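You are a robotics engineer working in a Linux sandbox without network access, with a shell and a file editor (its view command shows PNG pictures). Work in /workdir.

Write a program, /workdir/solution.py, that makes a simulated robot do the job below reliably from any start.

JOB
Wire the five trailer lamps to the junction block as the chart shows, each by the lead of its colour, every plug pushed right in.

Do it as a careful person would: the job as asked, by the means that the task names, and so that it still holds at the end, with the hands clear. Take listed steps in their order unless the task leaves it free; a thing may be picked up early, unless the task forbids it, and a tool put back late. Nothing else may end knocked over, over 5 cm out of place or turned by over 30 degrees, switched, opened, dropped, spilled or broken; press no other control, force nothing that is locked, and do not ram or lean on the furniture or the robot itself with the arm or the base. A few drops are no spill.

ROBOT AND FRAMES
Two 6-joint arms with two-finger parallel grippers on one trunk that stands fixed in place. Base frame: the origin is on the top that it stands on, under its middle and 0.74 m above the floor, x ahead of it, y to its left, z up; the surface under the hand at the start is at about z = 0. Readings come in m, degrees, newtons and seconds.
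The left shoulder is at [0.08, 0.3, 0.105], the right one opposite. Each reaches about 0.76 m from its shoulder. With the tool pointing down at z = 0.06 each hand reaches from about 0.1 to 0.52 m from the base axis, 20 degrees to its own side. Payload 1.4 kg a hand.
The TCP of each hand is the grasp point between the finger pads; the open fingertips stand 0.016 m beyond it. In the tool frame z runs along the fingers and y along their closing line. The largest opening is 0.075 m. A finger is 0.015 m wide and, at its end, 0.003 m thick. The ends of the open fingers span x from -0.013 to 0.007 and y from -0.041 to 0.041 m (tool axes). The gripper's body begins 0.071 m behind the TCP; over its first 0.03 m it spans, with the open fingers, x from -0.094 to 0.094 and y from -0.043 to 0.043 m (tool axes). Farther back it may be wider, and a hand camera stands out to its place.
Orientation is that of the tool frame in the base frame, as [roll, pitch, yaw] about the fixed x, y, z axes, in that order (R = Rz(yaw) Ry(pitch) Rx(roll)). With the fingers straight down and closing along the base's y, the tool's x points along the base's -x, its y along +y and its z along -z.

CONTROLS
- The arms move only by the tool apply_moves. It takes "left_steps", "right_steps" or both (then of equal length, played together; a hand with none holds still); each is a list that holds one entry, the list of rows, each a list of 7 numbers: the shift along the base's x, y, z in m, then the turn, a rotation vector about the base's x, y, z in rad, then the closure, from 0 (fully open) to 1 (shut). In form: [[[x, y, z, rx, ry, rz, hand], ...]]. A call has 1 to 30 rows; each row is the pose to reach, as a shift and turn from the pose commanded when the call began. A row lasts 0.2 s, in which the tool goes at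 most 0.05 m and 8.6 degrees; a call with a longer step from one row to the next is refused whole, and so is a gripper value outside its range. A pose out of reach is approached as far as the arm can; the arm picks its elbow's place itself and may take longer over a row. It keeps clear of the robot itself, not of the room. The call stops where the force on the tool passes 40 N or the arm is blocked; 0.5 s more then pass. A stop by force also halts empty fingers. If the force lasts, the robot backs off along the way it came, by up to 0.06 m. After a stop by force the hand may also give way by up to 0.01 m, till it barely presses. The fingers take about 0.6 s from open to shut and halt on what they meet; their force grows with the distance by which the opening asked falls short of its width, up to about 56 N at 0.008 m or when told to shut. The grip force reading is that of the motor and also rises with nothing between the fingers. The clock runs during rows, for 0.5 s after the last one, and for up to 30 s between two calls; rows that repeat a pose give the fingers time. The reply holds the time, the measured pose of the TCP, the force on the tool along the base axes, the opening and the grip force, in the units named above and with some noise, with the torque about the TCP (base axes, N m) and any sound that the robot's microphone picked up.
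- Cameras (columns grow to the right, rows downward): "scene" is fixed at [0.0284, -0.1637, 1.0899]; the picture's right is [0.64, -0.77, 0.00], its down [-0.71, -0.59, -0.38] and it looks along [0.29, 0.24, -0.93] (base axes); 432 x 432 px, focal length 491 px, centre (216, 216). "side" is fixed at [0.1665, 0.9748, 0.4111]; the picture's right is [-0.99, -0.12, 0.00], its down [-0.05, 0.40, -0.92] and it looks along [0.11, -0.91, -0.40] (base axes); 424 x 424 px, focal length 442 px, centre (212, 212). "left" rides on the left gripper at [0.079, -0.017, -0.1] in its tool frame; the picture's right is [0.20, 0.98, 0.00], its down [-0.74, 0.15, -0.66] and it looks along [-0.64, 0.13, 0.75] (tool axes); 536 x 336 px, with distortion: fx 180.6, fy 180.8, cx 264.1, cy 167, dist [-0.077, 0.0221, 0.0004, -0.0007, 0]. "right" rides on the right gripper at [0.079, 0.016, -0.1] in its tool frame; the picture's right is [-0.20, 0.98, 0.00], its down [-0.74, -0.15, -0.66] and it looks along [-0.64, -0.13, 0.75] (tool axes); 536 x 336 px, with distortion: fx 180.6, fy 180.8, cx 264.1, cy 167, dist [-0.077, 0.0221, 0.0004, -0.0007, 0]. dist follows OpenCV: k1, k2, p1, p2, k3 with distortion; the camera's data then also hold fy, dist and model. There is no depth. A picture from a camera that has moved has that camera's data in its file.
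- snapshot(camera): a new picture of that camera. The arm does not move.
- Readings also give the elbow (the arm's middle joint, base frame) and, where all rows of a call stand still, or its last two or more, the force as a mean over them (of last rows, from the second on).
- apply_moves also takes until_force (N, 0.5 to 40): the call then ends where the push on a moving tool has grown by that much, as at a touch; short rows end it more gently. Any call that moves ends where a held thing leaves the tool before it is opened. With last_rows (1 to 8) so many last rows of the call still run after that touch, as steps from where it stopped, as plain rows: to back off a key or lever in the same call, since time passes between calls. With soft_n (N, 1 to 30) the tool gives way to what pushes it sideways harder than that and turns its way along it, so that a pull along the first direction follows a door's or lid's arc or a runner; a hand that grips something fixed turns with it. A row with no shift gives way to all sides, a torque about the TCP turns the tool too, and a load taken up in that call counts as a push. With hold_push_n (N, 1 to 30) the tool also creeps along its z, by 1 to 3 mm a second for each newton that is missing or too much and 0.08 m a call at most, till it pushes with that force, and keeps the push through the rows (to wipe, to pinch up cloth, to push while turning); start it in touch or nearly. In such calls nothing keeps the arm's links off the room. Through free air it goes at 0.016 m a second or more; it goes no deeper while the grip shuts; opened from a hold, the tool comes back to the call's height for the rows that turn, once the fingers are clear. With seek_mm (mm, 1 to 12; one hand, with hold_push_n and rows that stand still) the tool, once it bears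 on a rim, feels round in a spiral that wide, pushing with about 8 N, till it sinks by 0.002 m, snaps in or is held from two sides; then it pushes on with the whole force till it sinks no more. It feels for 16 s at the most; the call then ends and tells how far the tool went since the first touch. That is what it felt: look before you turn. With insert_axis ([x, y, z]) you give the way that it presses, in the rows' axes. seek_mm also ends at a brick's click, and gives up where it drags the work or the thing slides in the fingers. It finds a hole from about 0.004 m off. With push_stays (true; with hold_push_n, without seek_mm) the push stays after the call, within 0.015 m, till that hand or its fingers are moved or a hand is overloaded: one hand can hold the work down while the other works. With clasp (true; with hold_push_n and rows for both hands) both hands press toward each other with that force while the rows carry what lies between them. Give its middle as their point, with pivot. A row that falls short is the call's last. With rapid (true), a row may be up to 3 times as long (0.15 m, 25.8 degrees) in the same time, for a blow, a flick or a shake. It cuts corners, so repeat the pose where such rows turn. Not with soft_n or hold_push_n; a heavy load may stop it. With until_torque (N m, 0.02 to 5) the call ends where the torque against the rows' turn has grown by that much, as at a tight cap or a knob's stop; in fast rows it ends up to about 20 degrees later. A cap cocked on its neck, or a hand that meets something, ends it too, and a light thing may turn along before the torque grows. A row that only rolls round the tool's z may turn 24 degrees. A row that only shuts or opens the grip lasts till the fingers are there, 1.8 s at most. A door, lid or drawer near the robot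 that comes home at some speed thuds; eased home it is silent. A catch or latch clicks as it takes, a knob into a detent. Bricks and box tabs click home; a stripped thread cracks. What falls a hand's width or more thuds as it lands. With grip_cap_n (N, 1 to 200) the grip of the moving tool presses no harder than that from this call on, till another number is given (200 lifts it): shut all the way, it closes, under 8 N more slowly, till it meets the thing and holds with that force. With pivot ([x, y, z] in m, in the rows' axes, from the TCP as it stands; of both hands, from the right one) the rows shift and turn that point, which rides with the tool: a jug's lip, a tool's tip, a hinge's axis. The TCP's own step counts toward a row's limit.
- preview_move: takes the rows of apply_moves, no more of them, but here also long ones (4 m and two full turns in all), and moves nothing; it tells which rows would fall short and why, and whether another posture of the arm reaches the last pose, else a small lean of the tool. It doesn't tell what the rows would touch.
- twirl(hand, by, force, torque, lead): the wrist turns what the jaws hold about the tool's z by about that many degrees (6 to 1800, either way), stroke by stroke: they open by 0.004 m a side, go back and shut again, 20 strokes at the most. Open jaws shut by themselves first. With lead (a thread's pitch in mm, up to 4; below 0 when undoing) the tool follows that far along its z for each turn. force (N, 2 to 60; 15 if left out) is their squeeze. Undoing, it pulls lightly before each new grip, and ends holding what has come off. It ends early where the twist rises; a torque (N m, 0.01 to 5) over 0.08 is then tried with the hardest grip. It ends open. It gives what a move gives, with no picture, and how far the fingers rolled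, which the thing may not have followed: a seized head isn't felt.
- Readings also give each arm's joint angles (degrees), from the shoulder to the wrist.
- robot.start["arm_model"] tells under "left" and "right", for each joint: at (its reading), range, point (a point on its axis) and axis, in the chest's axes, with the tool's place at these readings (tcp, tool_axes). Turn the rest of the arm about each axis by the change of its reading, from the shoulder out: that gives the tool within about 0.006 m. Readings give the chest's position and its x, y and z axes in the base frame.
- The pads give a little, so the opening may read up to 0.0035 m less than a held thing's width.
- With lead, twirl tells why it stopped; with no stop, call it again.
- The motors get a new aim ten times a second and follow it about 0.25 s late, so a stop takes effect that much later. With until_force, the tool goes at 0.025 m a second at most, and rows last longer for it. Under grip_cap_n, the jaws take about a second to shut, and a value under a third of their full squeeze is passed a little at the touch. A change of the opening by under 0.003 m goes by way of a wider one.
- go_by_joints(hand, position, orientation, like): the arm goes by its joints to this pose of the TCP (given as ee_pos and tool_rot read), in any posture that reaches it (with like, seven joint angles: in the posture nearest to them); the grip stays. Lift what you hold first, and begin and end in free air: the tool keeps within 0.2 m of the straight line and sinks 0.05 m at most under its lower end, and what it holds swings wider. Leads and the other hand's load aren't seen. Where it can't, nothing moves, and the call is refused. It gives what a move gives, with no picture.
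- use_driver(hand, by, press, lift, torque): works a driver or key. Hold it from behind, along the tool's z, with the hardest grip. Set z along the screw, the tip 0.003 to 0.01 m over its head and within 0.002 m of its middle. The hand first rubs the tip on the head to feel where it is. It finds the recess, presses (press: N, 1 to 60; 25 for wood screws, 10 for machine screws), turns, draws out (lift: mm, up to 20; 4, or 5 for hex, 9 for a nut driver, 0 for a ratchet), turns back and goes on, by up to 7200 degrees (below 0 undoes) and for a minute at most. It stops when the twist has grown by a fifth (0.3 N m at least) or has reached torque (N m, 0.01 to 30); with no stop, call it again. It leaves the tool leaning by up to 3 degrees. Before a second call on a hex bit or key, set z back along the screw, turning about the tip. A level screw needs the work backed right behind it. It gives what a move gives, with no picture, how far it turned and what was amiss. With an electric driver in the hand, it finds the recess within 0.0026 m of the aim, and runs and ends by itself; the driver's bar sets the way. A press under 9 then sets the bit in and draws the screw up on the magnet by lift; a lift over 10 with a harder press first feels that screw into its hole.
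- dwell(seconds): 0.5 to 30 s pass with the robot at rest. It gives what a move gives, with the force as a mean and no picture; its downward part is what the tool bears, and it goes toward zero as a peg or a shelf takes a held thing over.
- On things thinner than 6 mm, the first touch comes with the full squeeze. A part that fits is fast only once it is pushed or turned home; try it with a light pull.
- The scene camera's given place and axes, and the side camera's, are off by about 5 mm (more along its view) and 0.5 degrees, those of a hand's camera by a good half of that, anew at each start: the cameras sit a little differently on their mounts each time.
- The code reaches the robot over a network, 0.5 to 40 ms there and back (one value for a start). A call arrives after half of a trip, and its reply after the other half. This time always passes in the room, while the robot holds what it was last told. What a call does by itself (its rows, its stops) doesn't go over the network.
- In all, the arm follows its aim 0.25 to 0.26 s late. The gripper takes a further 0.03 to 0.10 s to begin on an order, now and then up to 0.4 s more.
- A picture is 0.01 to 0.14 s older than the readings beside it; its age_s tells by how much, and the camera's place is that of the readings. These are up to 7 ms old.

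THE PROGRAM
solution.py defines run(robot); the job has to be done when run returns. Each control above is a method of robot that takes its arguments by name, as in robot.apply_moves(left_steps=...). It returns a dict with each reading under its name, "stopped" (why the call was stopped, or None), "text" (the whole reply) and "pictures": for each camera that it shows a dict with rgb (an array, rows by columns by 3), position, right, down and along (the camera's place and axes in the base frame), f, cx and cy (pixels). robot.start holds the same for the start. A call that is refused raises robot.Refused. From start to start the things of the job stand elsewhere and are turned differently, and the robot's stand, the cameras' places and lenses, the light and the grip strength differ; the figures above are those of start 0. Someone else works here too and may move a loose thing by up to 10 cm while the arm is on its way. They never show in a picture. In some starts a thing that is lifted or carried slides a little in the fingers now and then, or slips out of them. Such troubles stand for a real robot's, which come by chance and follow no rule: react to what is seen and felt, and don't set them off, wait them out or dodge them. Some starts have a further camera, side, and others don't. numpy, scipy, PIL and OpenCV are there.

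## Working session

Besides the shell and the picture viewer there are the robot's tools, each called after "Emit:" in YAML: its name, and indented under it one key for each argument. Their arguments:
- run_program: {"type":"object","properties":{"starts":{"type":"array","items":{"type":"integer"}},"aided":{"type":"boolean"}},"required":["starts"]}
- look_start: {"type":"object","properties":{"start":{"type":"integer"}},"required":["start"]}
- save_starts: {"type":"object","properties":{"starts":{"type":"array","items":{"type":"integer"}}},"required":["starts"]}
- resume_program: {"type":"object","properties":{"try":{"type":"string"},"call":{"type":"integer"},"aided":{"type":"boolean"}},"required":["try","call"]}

Start 0 reads:
time: 0.0
left_ee_pos: [0.398, 0.298, 0.1359]
left_tool_rot: [-179.8, 0.0, -179.9]
left_ft_force: [-0.5, 0.2, -0.4]
left_ft_torque: [0.0, -0.01, -0.01]
left_width: 0.0749
left_finger_force: 0.0
left_joint angles: [0.2, 25.1, 0.0, 71.4, 83.6, 89.8, 0.4]
left_elbow: [0.1917, 0.2995, 0.3432]
right_ee_pos: [0.3972, -0.2976, 0.1315]
right_tool_rot: [179.9, -0.3, 179.4]
right_ft_force: [-0.9, -0.4, -1.2]
right_ft_torque: [-0.05, 0.01, -0.01]
right_width: 0.0747
right_finger_force: 0.0
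right_joint angles: [0.2, 24.9, 0.0, 72.7, 82.7, 89.9, 0.8]
right_elbow: [0.1928, -0.2978, 0.3425]
chest position: [0.0, 0.0001, 0.105]
chest axes: [[1.0, 0.0, 0.0], [0.0, 1.0, 0.0], [0.0, 0.0, 1.0]]
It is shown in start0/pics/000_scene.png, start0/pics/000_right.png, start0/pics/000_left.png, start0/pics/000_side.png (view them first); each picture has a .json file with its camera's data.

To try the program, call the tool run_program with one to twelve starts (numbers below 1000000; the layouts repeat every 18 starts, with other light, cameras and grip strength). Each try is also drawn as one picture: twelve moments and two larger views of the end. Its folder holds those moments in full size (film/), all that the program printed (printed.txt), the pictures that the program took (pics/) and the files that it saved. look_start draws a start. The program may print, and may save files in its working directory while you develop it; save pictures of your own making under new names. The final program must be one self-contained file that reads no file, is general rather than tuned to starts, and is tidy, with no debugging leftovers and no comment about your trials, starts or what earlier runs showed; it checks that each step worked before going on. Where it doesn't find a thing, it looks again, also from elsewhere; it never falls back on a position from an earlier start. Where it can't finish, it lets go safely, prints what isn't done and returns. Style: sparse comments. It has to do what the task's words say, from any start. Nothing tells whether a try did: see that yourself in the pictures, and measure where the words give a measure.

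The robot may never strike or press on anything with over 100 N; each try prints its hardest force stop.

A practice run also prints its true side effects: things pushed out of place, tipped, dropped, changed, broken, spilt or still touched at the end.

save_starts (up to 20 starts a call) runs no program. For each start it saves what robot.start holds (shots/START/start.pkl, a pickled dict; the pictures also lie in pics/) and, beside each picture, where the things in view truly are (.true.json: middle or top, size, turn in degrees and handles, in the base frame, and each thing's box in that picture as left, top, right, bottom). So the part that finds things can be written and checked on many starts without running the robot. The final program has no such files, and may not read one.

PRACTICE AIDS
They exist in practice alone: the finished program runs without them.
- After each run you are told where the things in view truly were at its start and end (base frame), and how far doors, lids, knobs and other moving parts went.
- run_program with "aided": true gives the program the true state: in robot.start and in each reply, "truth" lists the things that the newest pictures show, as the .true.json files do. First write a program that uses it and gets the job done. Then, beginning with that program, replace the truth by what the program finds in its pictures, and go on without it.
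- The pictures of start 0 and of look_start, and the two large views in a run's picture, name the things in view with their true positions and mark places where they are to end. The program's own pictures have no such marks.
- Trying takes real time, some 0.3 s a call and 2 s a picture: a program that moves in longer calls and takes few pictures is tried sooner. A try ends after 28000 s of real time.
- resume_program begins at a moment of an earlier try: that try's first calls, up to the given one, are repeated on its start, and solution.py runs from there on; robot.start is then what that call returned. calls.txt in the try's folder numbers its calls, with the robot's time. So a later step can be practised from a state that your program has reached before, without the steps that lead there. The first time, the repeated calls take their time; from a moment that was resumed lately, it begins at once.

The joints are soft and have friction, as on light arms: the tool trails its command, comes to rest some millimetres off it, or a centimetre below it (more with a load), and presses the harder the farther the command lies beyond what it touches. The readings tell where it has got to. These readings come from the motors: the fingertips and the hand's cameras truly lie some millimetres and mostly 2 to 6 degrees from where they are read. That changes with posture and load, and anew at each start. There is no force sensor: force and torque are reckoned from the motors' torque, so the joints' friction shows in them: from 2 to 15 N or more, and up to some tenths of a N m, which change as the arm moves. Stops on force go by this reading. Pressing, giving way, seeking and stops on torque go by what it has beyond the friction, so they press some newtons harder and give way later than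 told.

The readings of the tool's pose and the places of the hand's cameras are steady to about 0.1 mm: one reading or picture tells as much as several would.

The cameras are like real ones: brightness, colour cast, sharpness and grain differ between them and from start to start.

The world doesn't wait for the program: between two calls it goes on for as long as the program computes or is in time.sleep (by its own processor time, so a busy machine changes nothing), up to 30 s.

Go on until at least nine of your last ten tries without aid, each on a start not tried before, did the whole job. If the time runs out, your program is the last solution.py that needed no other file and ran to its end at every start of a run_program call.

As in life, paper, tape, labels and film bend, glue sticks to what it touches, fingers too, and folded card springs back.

```bash
cd /workdir && ls -laR . | head -60 && cat start0/pics/*.json | head -200; nproc; free -g
```

```text
.:
total 16
drwxr-xr-x  4 agent agent 4096 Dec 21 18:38 .
drwxr-xr-x 22 root  root  4096 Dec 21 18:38 ..
drwxr-xr-x  2 agent agent 4096 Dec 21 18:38 pics
drwxr-xr-x  3 agent agent 4096 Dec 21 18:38 start0

./pics:
total 8
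drwxr-xr-x 2 agent agent 4096 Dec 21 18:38 .
drwxr-xr-x 4 agent agent 4096 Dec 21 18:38 ..

./start0:
total 12
drwxr-xr-x 3 agent agent 4096 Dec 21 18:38 .
drwxr-xr-x 4 agent agent 4096 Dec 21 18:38 ..
drwxr-xr-x 2 agent agent 4096 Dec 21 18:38 pics

./start0/pics:
total 1056
drwxr-xr-x 2 agent agent   4096 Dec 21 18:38 .
drwxr-xr-x 3 agent agent   4096 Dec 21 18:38 ..
-rw-r--r-- 1 agent agent    276 Jan  1  1970 000_left.json
-rw-r--r-- 1 agent agent 237598 Jan  1  1970 000_left.png
-rw-r--r-- 1 agent agent    278 Jan  1  1970 000_right.json
-rw-r--r-- 1 agent agent 229757 Jan  1  1970 000_right.png
-rw-r--r-- 1 agent agent    198 Jan  1  1970 000_scene.json
-rw-r--r-- 1 agent agent 317632 Jan  1  1970 000_scene.png
-rw-r--r-- 1 agent agent    198 Jan  1  1970 000_side.json
-rw-r--r-- 1 agent agent 258668 Jan  1  1970 000_side.png
{"position": [0.3201, 0.2812, 0.2363], "right": [-0.2059, 0.9786, -0.0026], "down": [0.7382, 0.1571, 0.656], "along": [0.6424, 0.1331, -0.7547], "f": 180.6, "cx": 264.1, "cy": 167.0, "fy": 180.8, "dist": [-0.077, 0.0221, 0.0004, -0.0007, 0], "model": "radial", "age_s": 0.049}{"position": [0.3189, -0.2813, 0.2321], "right": [0.2126, 0.9771, 0.0005], "down": [0.7394, -0.1612, 0.6536], "along": [0.6388, -0.1386, -0.7568], "f": 180.6, "cx": 264.1, "cy": 167.0, "fy": 180.8, "dist": [-0.077, 0.0221, 0.0004, -0.0007, 0], "model": "radial", "age_s": 0.049}{"position": [0.0284, -0.1637, 1.0899], "right": [0.6415, -0.7672, 0.0], "down": [-0.7105, -0.5941, -0.377], "along": [0.2893, 0.2419, -0.9262], "f": 490.8, "cx": 216.0, "cy": 216.0, "age_s": 0.045}{"position": [0.1665, 0.9748, 0.4111], "right": [-0.9924, -0.1233, 0.0], "down": [-0.0496, 0.3989, -0.9157], "along": [0.1129, -0.9087, -0.402], "f": 442.4, "cx": 212.0, "cy": 212.0, "age_s": 0.035}2
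               total        used        free      shared  buff/cache   available
Mem:               3           0           3           0           0           3
Swap:              0           0           0
```

View /workdir/start0/pics/000_scene.png

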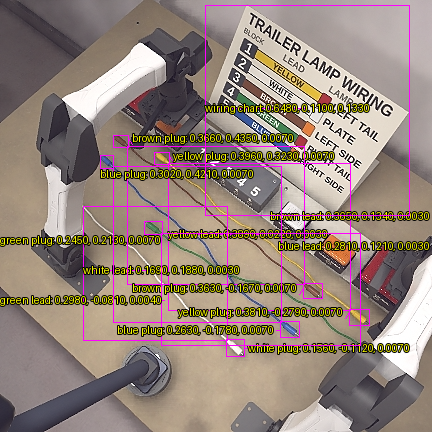

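View /workdir/start0/pics/000_right.png

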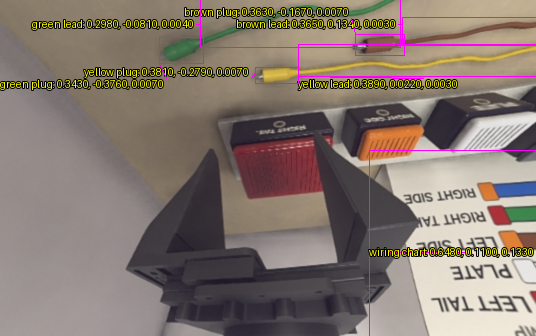

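View /workdir/start0/pics/000_left.png

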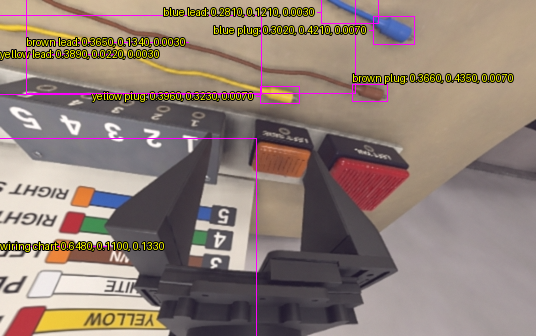

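View /workdir/start0/pics/000_side.png

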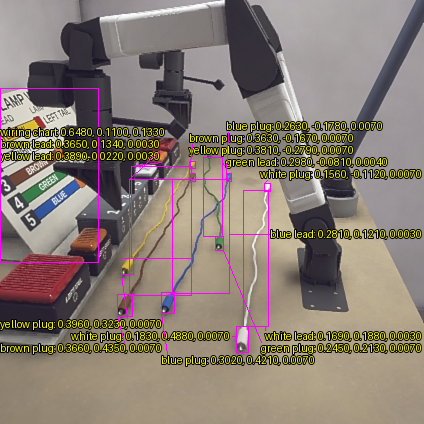

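Emit:
save_starts:
  starts: [0,1,2,3,4,5,6,7,8,9,10,11,12,13,14,15,16,17]

```text
shots/0: start.pkl, pics/000_scene.true.json, pics/000_right.true.json, pics/000_left.true.json, pics/000_side.true.json
shots/1: start.pkl, pics/000_scene.true.json, pics/000_right.true.json, pics/000_left.true.json, pics/000_side.true.json
shots/2: start.pkl, pics/000_scene.true.json, pics/000_right.true.json, pics/000_left.true.json, pics/000_side.true.json
shots/3: start.pkl, pics/000_scene.true.json, pics/000_right.true.json, pics/000_left.true.json, pics/000_side.true.json
shots/4: start.pkl, pics/000_scene.true.json, pics/000_right.true.json, pics/000_left.true.json, pics/000_side.true.json
shots/5: start.pkl, pics/000_scene.true.json, pics/000_right.true.json, pics/000_left.true.json, pics/000_side.true.json
shots/6: start.pkl, pics/000_scene.true.json, pics/000_right.true.json, pics/000_left.true.json, pics/000_side.true.json
shots/7: start.pkl, pics/000_scene.true.json, pics/000_right.true.json, pics/000_left.true.json, pics/000_side.true.json
shots/8: start.pkl, pics/000_scene.true.json, pics/000_right.true.json, pics/000_left.true.json, pics/000_side.true.json
shots/9: start.pkl, pics/000_scene.true.json, pics/000_right.true.json, pics/000_left.true.json, pics/000_side.true.json
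shots/10: start.pkl, pics/000_scene.true.json, pics/000_right.true.json, pics/000_left.true.json, pics/000_side.true.json
shots/11: start.pkl, pics/000_scene.true.json, pics/000_right.true.json, pics/000_left.true.json, pics/000_side.true.json
shots/12: start.pkl, pics/000_scene.true.json, pics/000_right.true.json, pics/000_left.true.json, pics/000_side.true.json
shots/13: start.pkl, pics/000_scene.true.json, pics/000_right.true.json, pics/000_left.true.json, pics/000_side.true.json
shots/14: start.pkl, pics/000_scene.true.json, pics/000_right.true.json, pics/000_left.true.json, pics/000_side.true.json
shots/15: start.pkl, pics/000_scene.true.json, pics/000_right.true.json, pics/000_left.true.json, pics/000_side.true.json
shots/16: start.pkl, pics/000_scene.true.json, pics/000_right.true.json, pics/000_left.true.json, pics/000_side.true.json
shots/17: start.pkl, pics/000_scene.true.json, pics/000_right.true.json, pics/000_left.true.json, pics/000_side.true.json
```

```bash
cd /workdir && ls -la shots/0 shots/0/pics; for f in shots/0/pics/*.true.json; do echo $f; cat $f; echo; done; python3 -c "
import pickle
s=pickle.load(open('shots/0/start.pkl','rb'))
for k,v in s.items():
    if k=='pictures':
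        for c,p in v.items(): print(c,{a:(b if a!='rgb' else b.shape) for a,b in p.items()})
    else: print(k,repr(v))
"; python3 -V; pip list 2>/dev/null
```

```text
shots/0:
total 2148
drwxr-xr-x  3 agent agent    4096 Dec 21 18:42 .
drwxr-xr-x 20 agent agent    4096 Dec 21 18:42 ..
drwxr-xr-x  2 agent agent    4096 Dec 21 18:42 pics
-rw-r--r--  1 agent agent 2184989 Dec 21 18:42 start.pkl

shots/0/pics:
total 1028
drwxr-xr-x 2 agent agent   4096 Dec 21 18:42 .
drwxr-xr-x 3 agent agent   4096 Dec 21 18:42 ..
-rw-r--r-- 1 agent agent    276 Jan  1  1970 000_left.json
-rw-r--r-- 1 agent agent 232548 Jan  1  1970 000_left.png
-rw-r--r-- 1 agent agent   2677 Jan  1  1970 000_left.true.json
-rw-r--r-- 1 agent agent    278 Jan  1  1970 000_right.json
-rw-r--r-- 1 agent agent 223507 Jan  1  1970 000_right.png
-rw-r--r-- 1 agent agent   2676 Jan  1  1970 000_right.true.json
-rw-r--r-- 1 agent agent    198 Jan  1  1970 000_scene.json
-rw-r--r-- 1 agent agent 306783 Jan  1  1970 000_scene.png
-rw-r--r-- 1 agent agent   2888 Jan  1  1970 000_scene.true.json
-rw-r--r-- 1 agent agent    198 Jan  1  1970 000_side.json
-rw-r--r-- 1 agent agent 243536 Jan  1  1970 000_side.png
-rw-r--r-- 1 agent agent   2916 Jan  1  1970 000_side.true.json
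shots/0/pics/000_left.true.json
{"time_s": 0.0, "things": [{"name": "yellow lead", "centre": [0.389, 0.022, 0.003], "corners": [[0.382, -0.255, 0.007], [0.396, 0.299, 0.007], [0.396, 0.299, 0.007], [0.382, -0.255, 0.007]], "top_z": 0.007, "box": [-28, 15, 261, 94]}, {"name": "yellow plug", "centre": [0.396, 0.323, 0.007], "size": [0.013, 0.013, 0.048], "yaw": -39.0, "tilt": 90, "foot_top_z": [0.0, 0.013], "box": [260, 86, 299, 103]}, {"name": "yellow plug", "centre": [0.381, -0.279, 0.007], "size": [0.013, 0.013, 0.048], "yaw": -5.0, "tilt": 90, "foot_top_z": [0.0, 0.013]}, {"name": "white lead", "centre": [0.169, 0.188, 0.003], "corners": [[0.181, 0.465, 0.007], [0.181, 0.465, 0.007], [0.157, -0.089, 0.007], [0.157, -0.089, 0.007]], "top_z": 0.007}, {"name": "white plug", "centre": [0.183, 0.488, 0.007], "size": [0.013, 0.013, 0.048], "yaw": -2.0, "tilt": 90, "foot_top_z": [0.0, 0.013]}, {"name": "white plug", "centre": [0.156, -0.112, 0.007], "size": [0.013, 0.013, 0.048], "yaw": -5.0, "tilt": 90, "foot_top_z": [0.0, 0.013]}, {"name": "brown lead", "centre": [0.365, 0.134, 0.003], "corners": [[0.363, -0.143, 0.007], [0.366, 0.411, 0.007], [0.366, 0.411, 0.007], [0.363, -0.143, 0.007]], "top_z": 0.007, "box": [26, -8, 355, 93]}, {"name": "brown plug", "centre": [0.366, 0.435, 0.007], "size": [0.013, 0.013, 0.048], "yaw": -4.0, "tilt": 90, "foot_top_z": [0.0, 0.013], "box": [352, 84, 387, 101]}, {"name": "brown plug", "centre": [0.363, -0.167, 0.007], "size": [0.013, 0.013, 0.048], "yaw": -3.0, "tilt": 90, "foot_top_z": [0.0, 0.013]}, {"name": "green lead", "centre": [0.298, -0.081, 0.004], "corners": [[0.339, -0.353, 0.007], [0.246, 0.189, 0.007], [0.246, 0.189, 0.007], [0.339, -0.353, 0.007]], "top_z": 0.007}, {"name": "green plug", "centre": [0.245, 0.213, 0.007], "size":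 [0.013, 0.013, 0.048], "yaw": 179.0, "tilt": 90, "foot_top_z": [0.0, 0.013]}, {"name": "green plug", "centre": [0.343, -0.376, 0.007], "size": [0.013, 0.013, 0.048], "yaw": -5.0, "tilt": 90, "foot_top_z": [0.0, 0.013]}, {"name": "blue lead", "centre": [0.281, 0.121, 0.003], "corners": [[0.3, 0.397, 0.007], [0.3, 0.397, 0.007], [0.262, -0.154, 0.007], [0.262, -0.154, 0.007]], "top_z": 0.007, "box": [321, -4, 378, 23]}, {"name": "blue plug", "centre": [0.302, 0.421, 0.007], "size": [0.013, 0.013, 0.048], "yaw": -152.0, "tilt": 90, "foot_top_z": [0.0, 0.013], "box": [373, 16, 414, 44]}, {"name": "blue plug", "centre": [0.263, -0.178, 0.007], "size": [0.013, 0.013, 0.048], "yaw": -79.0, "tilt": 90, "foot_top_z": [0.0, 0.013]}, {"name": "wiring chart", "centre": [0.648, 0.11, 0.133], "size": [0.42, 0.193, 0.265], "yaw": -92.0, "tilt": 0, "foot_top_z": [0.0, 0.265], "box": [-35, 138, 256, 352]}]}
shots/0/pics/000_right.true.json
{"time_s": 0.0, "things": [{"name": "yellow lead", "centre": [0.389, 0.022, 0.003], "corners": [[0.382, -0.255, 0.007], [0.396, 0.299, 0.007], [0.396, 0.299, 0.007], [0.382, -0.255, 0.007]], "top_z": 0.007, "box": [298, 44, 549, 76]}, {"name": "yellow plug", "centre": [0.396, 0.323, 0.007], "size": [0.013, 0.013, 0.048], "yaw": -39.0, "tilt": 90, "foot_top_z": [0.0, 0.013]}, {"name": "yellow plug", "centre": [0.381, -0.279, 0.007], "size": [0.013, 0.013, 0.048], "yaw": -5.0, "tilt": 90, "foot_top_z": [0.0, 0.013], "box": [255, 67, 298, 83]}, {"name": "white lead", "centre": [0.169, 0.188, 0.003], "corners": [[0.181, 0.465, 0.007], [0.181, 0.465, 0.007], [0.157, -0.089, 0.007], [0.157, -0.089, 0.007]], "top_z": 0.007}, {"name": "white plug", "centre": [0.183, 0.488, 0.007], "size": [0.013, 0.013, 0.048], "yaw": -2.0, "tilt": 90, "foot_top_z": [0.0, 0.013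]}, {"name": "white plug", "centre": [0.156, -0.112, 0.007], "size": [0.013, 0.013, 0.048], "yaw": -5.0, "tilt": 90, "foot_top_z": [0.0, 0.013]}, {"name": "brown lead", "centre": [0.365, 0.134, 0.003], "corners": [[0.363, -0.143, 0.007], [0.366, 0.411, 0.007], [0.366, 0.411, 0.007], [0.363, -0.143, 0.007]], "top_z": 0.007, "box": [402, 17, 553, 45]}, {"name": "brown plug", "centre": [0.366, 0.435, 0.007], "size": [0.013, 0.013, 0.048], "yaw": -4.0, "tilt": 90, "foot_top_z": [0.0, 0.013]}, {"name": "brown plug", "centre": [0.363, -0.167, 0.007], "size": [0.013, 0.013, 0.048], "yaw": -3.0, "tilt": 90, "foot_top_z": [0.0, 0.013], "box": [355, 34, 404, 55]}, {"name": "green lead", "centre": [0.298, -0.081, 0.004], "corners": [[0.339, -0.353, 0.007], [0.246, 0.189, 0.007], [0.246, 0.189, 0.007], [0.339, -0.353, 0.007]], "top_z": 0.007, "box": [200, -4, 400, 47]}, {"name": "green plug", "centre": [0.245, 0.213, 0.007], "size": [0.013, 0.013, 0.048], "yaw": 179.0, "tilt": 90, "foot_top_z": [0.0, 0.013]}, {"name": "green plug", "centre": [0.343, -0.376, 0.007], "size": [0.013, 0.013, 0.048], "yaw": -5.0, "tilt": 90, "foot_top_z": [0.0, 0.013], "box": [159, 37, 203, 63]}, {"name": "blue lead", "centre": [0.281, 0.121, 0.003], "corners": [[0.3, 0.397, 0.007], [0.3, 0.397, 0.007], [0.262, -0.154, 0.007], [0.262, -0.154, 0.007]], "top_z": 0.007}, {"name": "blue plug", "centre": [0.302, 0.421, 0.007], "size": [0.013, 0.013, 0.048], "yaw": -152.0, "tilt": 90, "foot_top_z": [0.0, 0.013]}, {"name": "blue plug", "centre": [0.263, -0.178, 0.007], "size": [0.013, 0.013, 0.048], "yaw": -79.0, "tilt": 90, "foot_top_z": [0.0, 0.013]}, {"name": "wiring chart", "centre": [0.648, 0.11, 0.133], "size": [0.42, 0.193, 0.265], "yaw": -92.0, "tilt": 0, "foot_top_z": [0.0, 0.265], "box": [369, 150, 561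, 351]}]}
shots/0/pics/000_scene.true.json
{"time_s": 0.0, "things": [{"name": "yellow lead", "centre": [0.389, 0.022, 0.003], "corners": [[0.382, -0.255, 0.007], [0.396, 0.299, 0.007], [0.396, 0.299, 0.007], [0.382, -0.255, 0.007]], "top_z": 0.007, "box": [168, 163, 350, 310]}, {"name": "yellow plug", "centre": [0.396, 0.323, 0.007], "size": [0.013, 0.013, 0.048], "yaw": -39.0, "tilt": 90, "foot_top_z": [0.0, 0.013], "box": [154, 152, 169, 164]}, {"name": "yellow plug", "centre": [0.381, -0.279, 0.007], "size": [0.013, 0.013, 0.048], "yaw": -5.0, "tilt": 90, "foot_top_z": [0.0, 0.013], "box": [349, 309, 369, 325]}, {"name": "white lead", "centre": [0.169, 0.188, 0.003], "corners": [[0.181, 0.465, 0.007], [0.181, 0.465, 0.007], [0.157, -0.089, 0.007], [0.157, -0.089, 0.007]], "top_z": 0.007, "box": [83, 206, 227, 340]}, {"name": "white plug", "centre": [0.183, 0.488, 0.007], "size": [0.013, 0.013, 0.048], "yaw": -2.0, "tilt": 90, "foot_top_z": [0.0, 0.013]}, {"name": "white plug", "centre": [0.156, -0.112, 0.007], "size": [0.013, 0.013, 0.048], "yaw": -5.0, "tilt": 90, "foot_top_z": [0.0, 0.013], "box": [226, 339, 244, 356]}, {"name": "brown lead", "centre": [0.365, 0.134, 0.003], "corners": [[0.363, -0.143, 0.007], [0.366, 0.411, 0.007], [0.366, 0.411, 0.007], [0.363, -0.143, 0.007]], "top_z": 0.007, "box": [127, 146, 304, 284]}, {"name": "brown plug", "centre": [0.366, 0.435, 0.007], "size": [0.013, 0.013, 0.048], "yaw": -4.0, "tilt": 90, "foot_top_z": [0.0, 0.013], "box": [113, 135, 128, 147]}, {"name": "brown plug", "centre": [0.363, -0.167, 0.007], "size": [0.013, 0.013, 0.048], "yaw": -3.0, "tilt": 90, "foot_top_z": [0.0, 0.013], "box": [303, 283, 322, 298]}, {"name": "green lead", "centre": [0.298, -0.081, 0.004], "corners": [[0.339, -0.353, 0.007], [0.246, 0.189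, 0.007], [0.246, 0.189, 0.007], [0.339, -0.353, 0.007]], "top_z": 0.007, "box": [161, 233, 360, 345]}, {"name": "green plug", "centre": [0.245, 0.213, 0.007], "size": [0.013, 0.013, 0.048], "yaw": 179.0, "tilt": 90, "foot_top_z": [0.0, 0.013], "box": [144, 221, 162, 234]}, {"name": "green plug", "centre": [0.343, -0.376, 0.007], "size": [0.013, 0.013, 0.048], "yaw": -5.0, "tilt": 90, "foot_top_z": [0.0, 0.013]}, {"name": "blue lead", "centre": [0.281, 0.121, 0.003], "corners": [[0.3, 0.397, 0.007], [0.3, 0.397, 0.007], [0.262, -0.154, 0.007], [0.262, -0.154, 0.007]], "top_z": 0.007, "box": [113, 166, 281, 322]}, {"name": "blue plug", "centre": [0.302, 0.421, 0.007], "size": [0.013, 0.013, 0.048], "yaw": -152.0, "tilt": 90, "foot_top_z": [0.0, 0.013], "box": [100, 155, 113, 168]}, {"name": "blue plug", "centre": [0.263, -0.178, 0.007], "size": [0.013, 0.013, 0.048], "yaw": -79.0, "tilt": 90, "foot_top_z": [0.0, 0.013], "box": [280, 321, 299, 337]}, {"name": "wiring chart", "centre": [0.648, 0.11, 0.133], "size": [0.42, 0.193, 0.265], "yaw": -92.0, "tilt": 0, "foot_top_z": [0.0, 0.265], "box": [205, 5, 409, 215]}]}
shots/0/pics/000_side.true.json
{"time_s": 0.0, "things": [{"name": "yellow lead", "centre": [0.389, 0.022, 0.003], "corners": [[0.382, -0.255, 0.007], [0.396, 0.299, 0.007], [0.396, 0.299, 0.007], [0.382, -0.255, 0.007]], "top_z": 0.007, "box": [131, 166, 191, 258]}, {"name": "yellow plug", "centre": [0.396, 0.323, 0.007], "size": [0.013, 0.013, 0.048], "yaw": -39.0, "tilt": 90, "foot_top_z": [0.0, 0.013], "box": [121, 258, 133, 274]}, {"name": "yellow plug", "centre": [0.381, -0.279, 0.007], "size": [0.013, 0.013, 0.048], "yaw": -5.0, "tilt": 90, "foot_top_z": [0.0, 0.013], "box": [189, 161, 195, 168]}, {"name": "white lead", "centre": [0.169, 0.188, 0.003],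 "corners": [[0.181, 0.465, 0.007], [0.181, 0.465, 0.007], [0.157, -0.089, 0.007], [0.157, -0.089, 0.007]], "top_z": 0.007, "box": [243, 190, 268, 326]}, {"name": "white plug", "centre": [0.183, 0.488, 0.007], "size": [0.013, 0.013, 0.048], "yaw": -2.0, "tilt": 90, "foot_top_z": [0.0, 0.013], "box": [236, 326, 248, 352]}, {"name": "white plug", "centre": [0.156, -0.112, 0.007], "size": [0.013, 0.013, 0.048], "yaw": -5.0, "tilt": 90, "foot_top_z": [0.0, 0.013], "box": [264, 183, 270, 191]}, {"name": "brown lead", "centre": [0.365, 0.134, 0.003], "corners": [[0.363, -0.143, 0.007], [0.366, 0.411, 0.007], [0.366, 0.411, 0.007], [0.363, -0.143, 0.007]], "top_z": 0.007, "box": [129, 179, 191, 295]}, {"name": "brown plug", "centre": [0.366, 0.435, 0.007], "size": [0.013, 0.013, 0.048], "yaw": -4.0, "tilt": 90, "foot_top_z": [0.0, 0.013], "box": [117, 294, 132, 316]}, {"name": "brown plug", "centre": [0.363, -0.167, 0.007], "size": [0.013, 0.013, 0.048], "yaw": -3.0, "tilt": 90, "foot_top_z": [0.0, 0.013], "box": [189, 173, 195, 181]}, {"name": "green lead", "centre": [0.298, -0.081, 0.004], "corners": [[0.339, -0.353, 0.007], [0.246, 0.189, 0.007], [0.246, 0.189, 0.007], [0.339, -0.353, 0.007]], "top_z": 0.007, "box": [203, 157, 222, 236]}, {"name": "green plug", "centre": [0.245, 0.213, 0.007], "size": [0.013, 0.013, 0.048], "yaw": 179.0, "tilt": 90, "foot_top_z": [0.0, 0.013], "box": [215, 236, 223, 250]}, {"name": "green plug", "centre": [0.343, -0.376, 0.007], "size": [0.013, 0.013, 0.048], "yaw": -5.0, "tilt": 90, "foot_top_z": [0.0, 0.013]}, {"name": "blue lead", "centre": [0.281, 0.121, 0.003], "corners": [[0.3, 0.397, 0.007], [0.3, 0.397, 0.007], [0.262, -0.154, 0.007], [0.262, -0.154, 0.007]], "top_z": 0.007, "box": [172, 179, 229, 293]}, {"name": "blue plug", "centre":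 [0.302, 0.421, 0.007], "size": [0.013, 0.013, 0.048], "yaw": -152.0, "tilt": 90, "foot_top_z": [0.0, 0.013], "box": [161, 292, 174, 313]}, {"name": "blue plug", "centre": [0.263, -0.178, 0.007], "size": [0.013, 0.013, 0.048], "yaw": -79.0, "tilt": 90, "foot_top_z": [0.0, 0.013], "box": [226, 173, 231, 181]}, {"name": "wiring chart", "centre": [0.648, 0.11, 0.133], "size": [0.42, 0.193, 0.265], "yaw": -92.0, "tilt": 0, "foot_top_z": [0.0, 0.265], "box": [0, 88, 98, 262]}]}
stopped None
text 'time: 0.0\nleft_ee_pos: [0.398, 0.298, 0.1359]\nleft_tool_rot: [-179.8, 0.0, -179.9]\nleft_ft_force: [-0.5, 0.2, -0.4]\nleft_ft_torque: [0.0, -0.01, -0.01]\nleft_width: 0.0749\nleft_finger_force: 0.0\nleft_joint angles: [0.2, 25.1, 0.0, 71.4, 83.6, 89.8, 0.4]\nleft_elbow: [0.1917, 0.2995, 0.3432]\nright_ee_pos: [0.3972, -0.2976, 0.1315]\nright_tool_rot: [179.9, -0.3, 179.4]\nright_ft_force: [-0.9, -0.4, -1.2]\nright_ft_torque: [-0.05, 0.01, -0.01]\nright_width: 0.0747\nright_finger_force: 0.0\nright_joint angles: [0.2, 24.9, 0.0, 72.7, 82.7, 89.9, 0.8]\nright_elbow: [0.1928, -0.2978, 0.3425]\nchest position: [0.0, 0.0001, 0.105]\nchest axes: [[1.0, 0.0, 0.0], [0.0, 1.0, 0.0], [0.0, 0.0, 1.0]]'
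time 0.0
left_ee_pos [0.398, 0.298, 0.1359]
left_tool_rot [-179.8, 0.0, -179.9]
left_ft_force [-0.5, 0.2, -0.4]
left_ft_torque [0.0, -0.01, -0.01]
left_width 0.0749
left_finger_force 0.0
left_joint angles [0.2, 25.1, 0.0, 71.4, 83.6, 89.8, 0.4]
left_elbow [0.1917, 0.2995, 0.3432]
right_ee_pos [0.3972, -0.2976, 0.1315]
right_tool_rot [179.9, -0.3, 179.4]
right_ft_force [-0.9, -0.4, -1.2]
right_ft_torque [-0.05, 0.01, -0.01]
right_width 0.0747
right_finger_force 0.0
right_joint angles [0.2, 24.9, 0.0, 72.7, 82.7, 89.9, 0.8]
right_elbow [0.1928, -0.2978, 0.3425]
chest position [0.0, 0.0001, 0.105]
chest axes [[1.0, 0.0, 0.0], [0.0, 1.0, 0.0], [0.0, 0.0, 1.0]]
scene {'position': array([ 0.0284, -0.1637,  1.0899]), 'right': array([ 0.6415, -0.7672,  0.    ]), 'down': array([-0.7105, -0.5941, -0.377 ]), 'along': array([ 0.2893,  0.2419, -0.9262]), 'f': 490.8, 'cx': 216.0, 'cy': 216.0, 'age_s': 0.045, 'rgb': (432, 432, 3)}
right {'position': array([ 0.3189, -0.2813,  0.2321]), 'right': array([2.126e-01, 9.771e-01, 5.000e-04]), 'down': array([ 0.7394, -0.1612,  0.6536]), 'along': array([ 0.6388, -0.1386, -0.7568]), 'f': 180.6, 'cx': 264.1, 'cy': 167.0, 'fy': 180.8, 'dist': array([-0.077 ,  0.0221,  0.0004, -0.0007,  0.    ]), 'model': 'radial', 'age_s': 0.049, 'rgb': (336, 536, 3)}
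left {'position': array([0.3201, 0.2812, 0.2363]), 'right': array([-0.2059,  0.9786, -0.0026]), 'down': array([0.7382, 0.1571, 0.656 ]), 'along': array([ 0.6424,  0.1331, -0.7547]), 'f': 180.6, 'cx': 264.1, 'cy': 167.0, 'fy': 180.8, 'dist': array([-0.077 ,  0.0221,  0.0004, -0.0007,  0.    ]), 'model': 'radial', 'age_s': 0.049, 'rgb': (336, 536, 3)}
side {'position': array([0.1665, 0.9748, 0.4111]), 'right': array([-0.9924, -0.1233,  0.    ]), 'down': array([-0.0496,  0.3989, -0.9157]), 'along': array([ 0.1129, -0.9087, -0.402 ]), 'f': 442.4, 'cx': 212.0, 'cy': 212.0, 'age_s': 0.035, 'rgb': (424, 424, 3)}
arm_model {'left': {'at': [0.22, 25.06, 0.0, 71.42, 83.56, 89.84, 0.37], 'range': [[-148.0, 173.0], [-88.0, 118.0], [0.0, 0.0], [2.0, 175.0], [-88.0, 88.0], [2.0, 178.0], [-118.0, 118.0]], 'point': [[0.06, 0.3, -0.0409], [0.08, 0.2999, 0.0], [0.08, 0.2999, 0.0], [0.1918, 0.2995, 0.2392], [0.442, 0.2985, 0.2711], [0.4815, 0.2984, 0.1971], [0.442, 0.2984, 0.1618]], 'axis': [[0.0, 0.0, -1.0], [0.0039, 1.0, 0.0], [0.0, 0.0, 0.0], [0.0039, 1.0, 0.0], [0.0039, 1.0, 0.0], [1.0, -0.0039, -0.0007], [0.0007, 0.0027, 1.0]], 'slides': [False, False, False, False, False, False, False], 'tcp': [0.3979, 0.298, 0.0309], 'tool_axes': [[-1.0, -0.0025, 0.0007], [-0.0025, 1.0, -0.0027], [-0.0007, -0.0027, -1.0]]}, 'right': {'at': [0.24, 24.92, 0.0, 72.65, 82.67, 89.91, 0.81], 'range': [[-148.0, 173.0], [-88.0, 118.0], [0.0, 0.0], [2.0, 175.0], [-88.0, 88.0], [2.0, 178.0], [-118.0, 118.0]], 'point': [[0.06, -0.3, -0.0409], [0.08, -0.2999, 0.0], [0.08, -0.2999, 0.0], [0.1913, -0.2994, 0.2394], [0.442, -0.2984, 0.2666], [0.4812, -0.2983, 0.1924], [0.4415, -0.2984, 0.1573]], 'axis': [[0.0, 0.0, 1.0], [-0.0041, 1.0, 0.0], [0.0, 0.0, 0.0], [-0.0041, 1.0, 0.0], [-0.0041, 1.0, 0.0], [-1.0, -0.0041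, 0.0044], [-0.0044, 0.0015, -1.0]], 'slides': [False, False, False, False, False, False, False], 'tcp': [0.397, -0.2977, 0.0265], 'tool_axes': [[-0.9999, 0.0101, 0.0044], [0.0101, 0.9999, 0.0014], [-0.0044, 0.0015, -1.0]]}}
Python 3.13.15
```

```bash
cd /workdir && mkdir -p v && cat > mont.py <<'E'
import cv2,numpy as np,sys
def mont(ims,cols,scale=1,labels=None):
    out=[]
    for i,im in enumerate(ims):
        im=cv2.resize(im,None,fx=scale,fy=scale,interpolation=cv2.INTER_CUBIC) if scale!=1 else im.copy()
        if labels: cv2.putText(im,str(labels[i]),(4,16),0,0.55,(0,255,255),2)
        out.append(im)
    h=max(i.shape[0] for i in out);w=max(i.shape[1] for i in out)
    rows=(len(out)+cols-1)//cols
    M=np.zeros((rows*h,cols*w,3),np.uint8)
    for i,im in enumerate(out):
        M[(i//cols)*h:(i//cols)*h+im.shape[0],(i%cols)*w:(i%cols)*w+im.shape[1]]=im
    return M
E
python3 -c "
from mont import *
for k in range(3):
    cv2.imwrite(f'v/sc{k}.png',mont([cv2.imread(f'shots/{i}/pics/000_scene.png') for i in range(6*k,6*k+6)],3,1.4,range(6*k,6*k+6)))
"; python3 -c "
import scipy,cv2,numpy,PIL;print(scipy.__version__,cv2.__version__,numpy.__version__,PIL.__version__)
import importlib
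for m in ['torch','sklearn','matplotlib','numba','mujoco','skimage','jax']:
    try: importlib.import_module(m);print(m,'ok')
    except Exception as e: print(m,'no')
"; which gcc g++ cc; fc-list | head; find / -name "*.ttf" 2>/dev/null | head
```

```text
1.16.1 4.12.0 2.3.5 12.3.0
torch no
sklearn no
matplotlib no
numba no
mujoco ok
skimage no
jax no
which: no g++ in (/usr/local/sbin:/usr/local/bin:/usr/sbin:/usr/bin:/sbin:/bin)
which: no cc in (/usr/local/sbin:/usr/local/bin:/usr/sbin:/usr/bin:/sbin:/bin)
bash: fc-list: command not found
```

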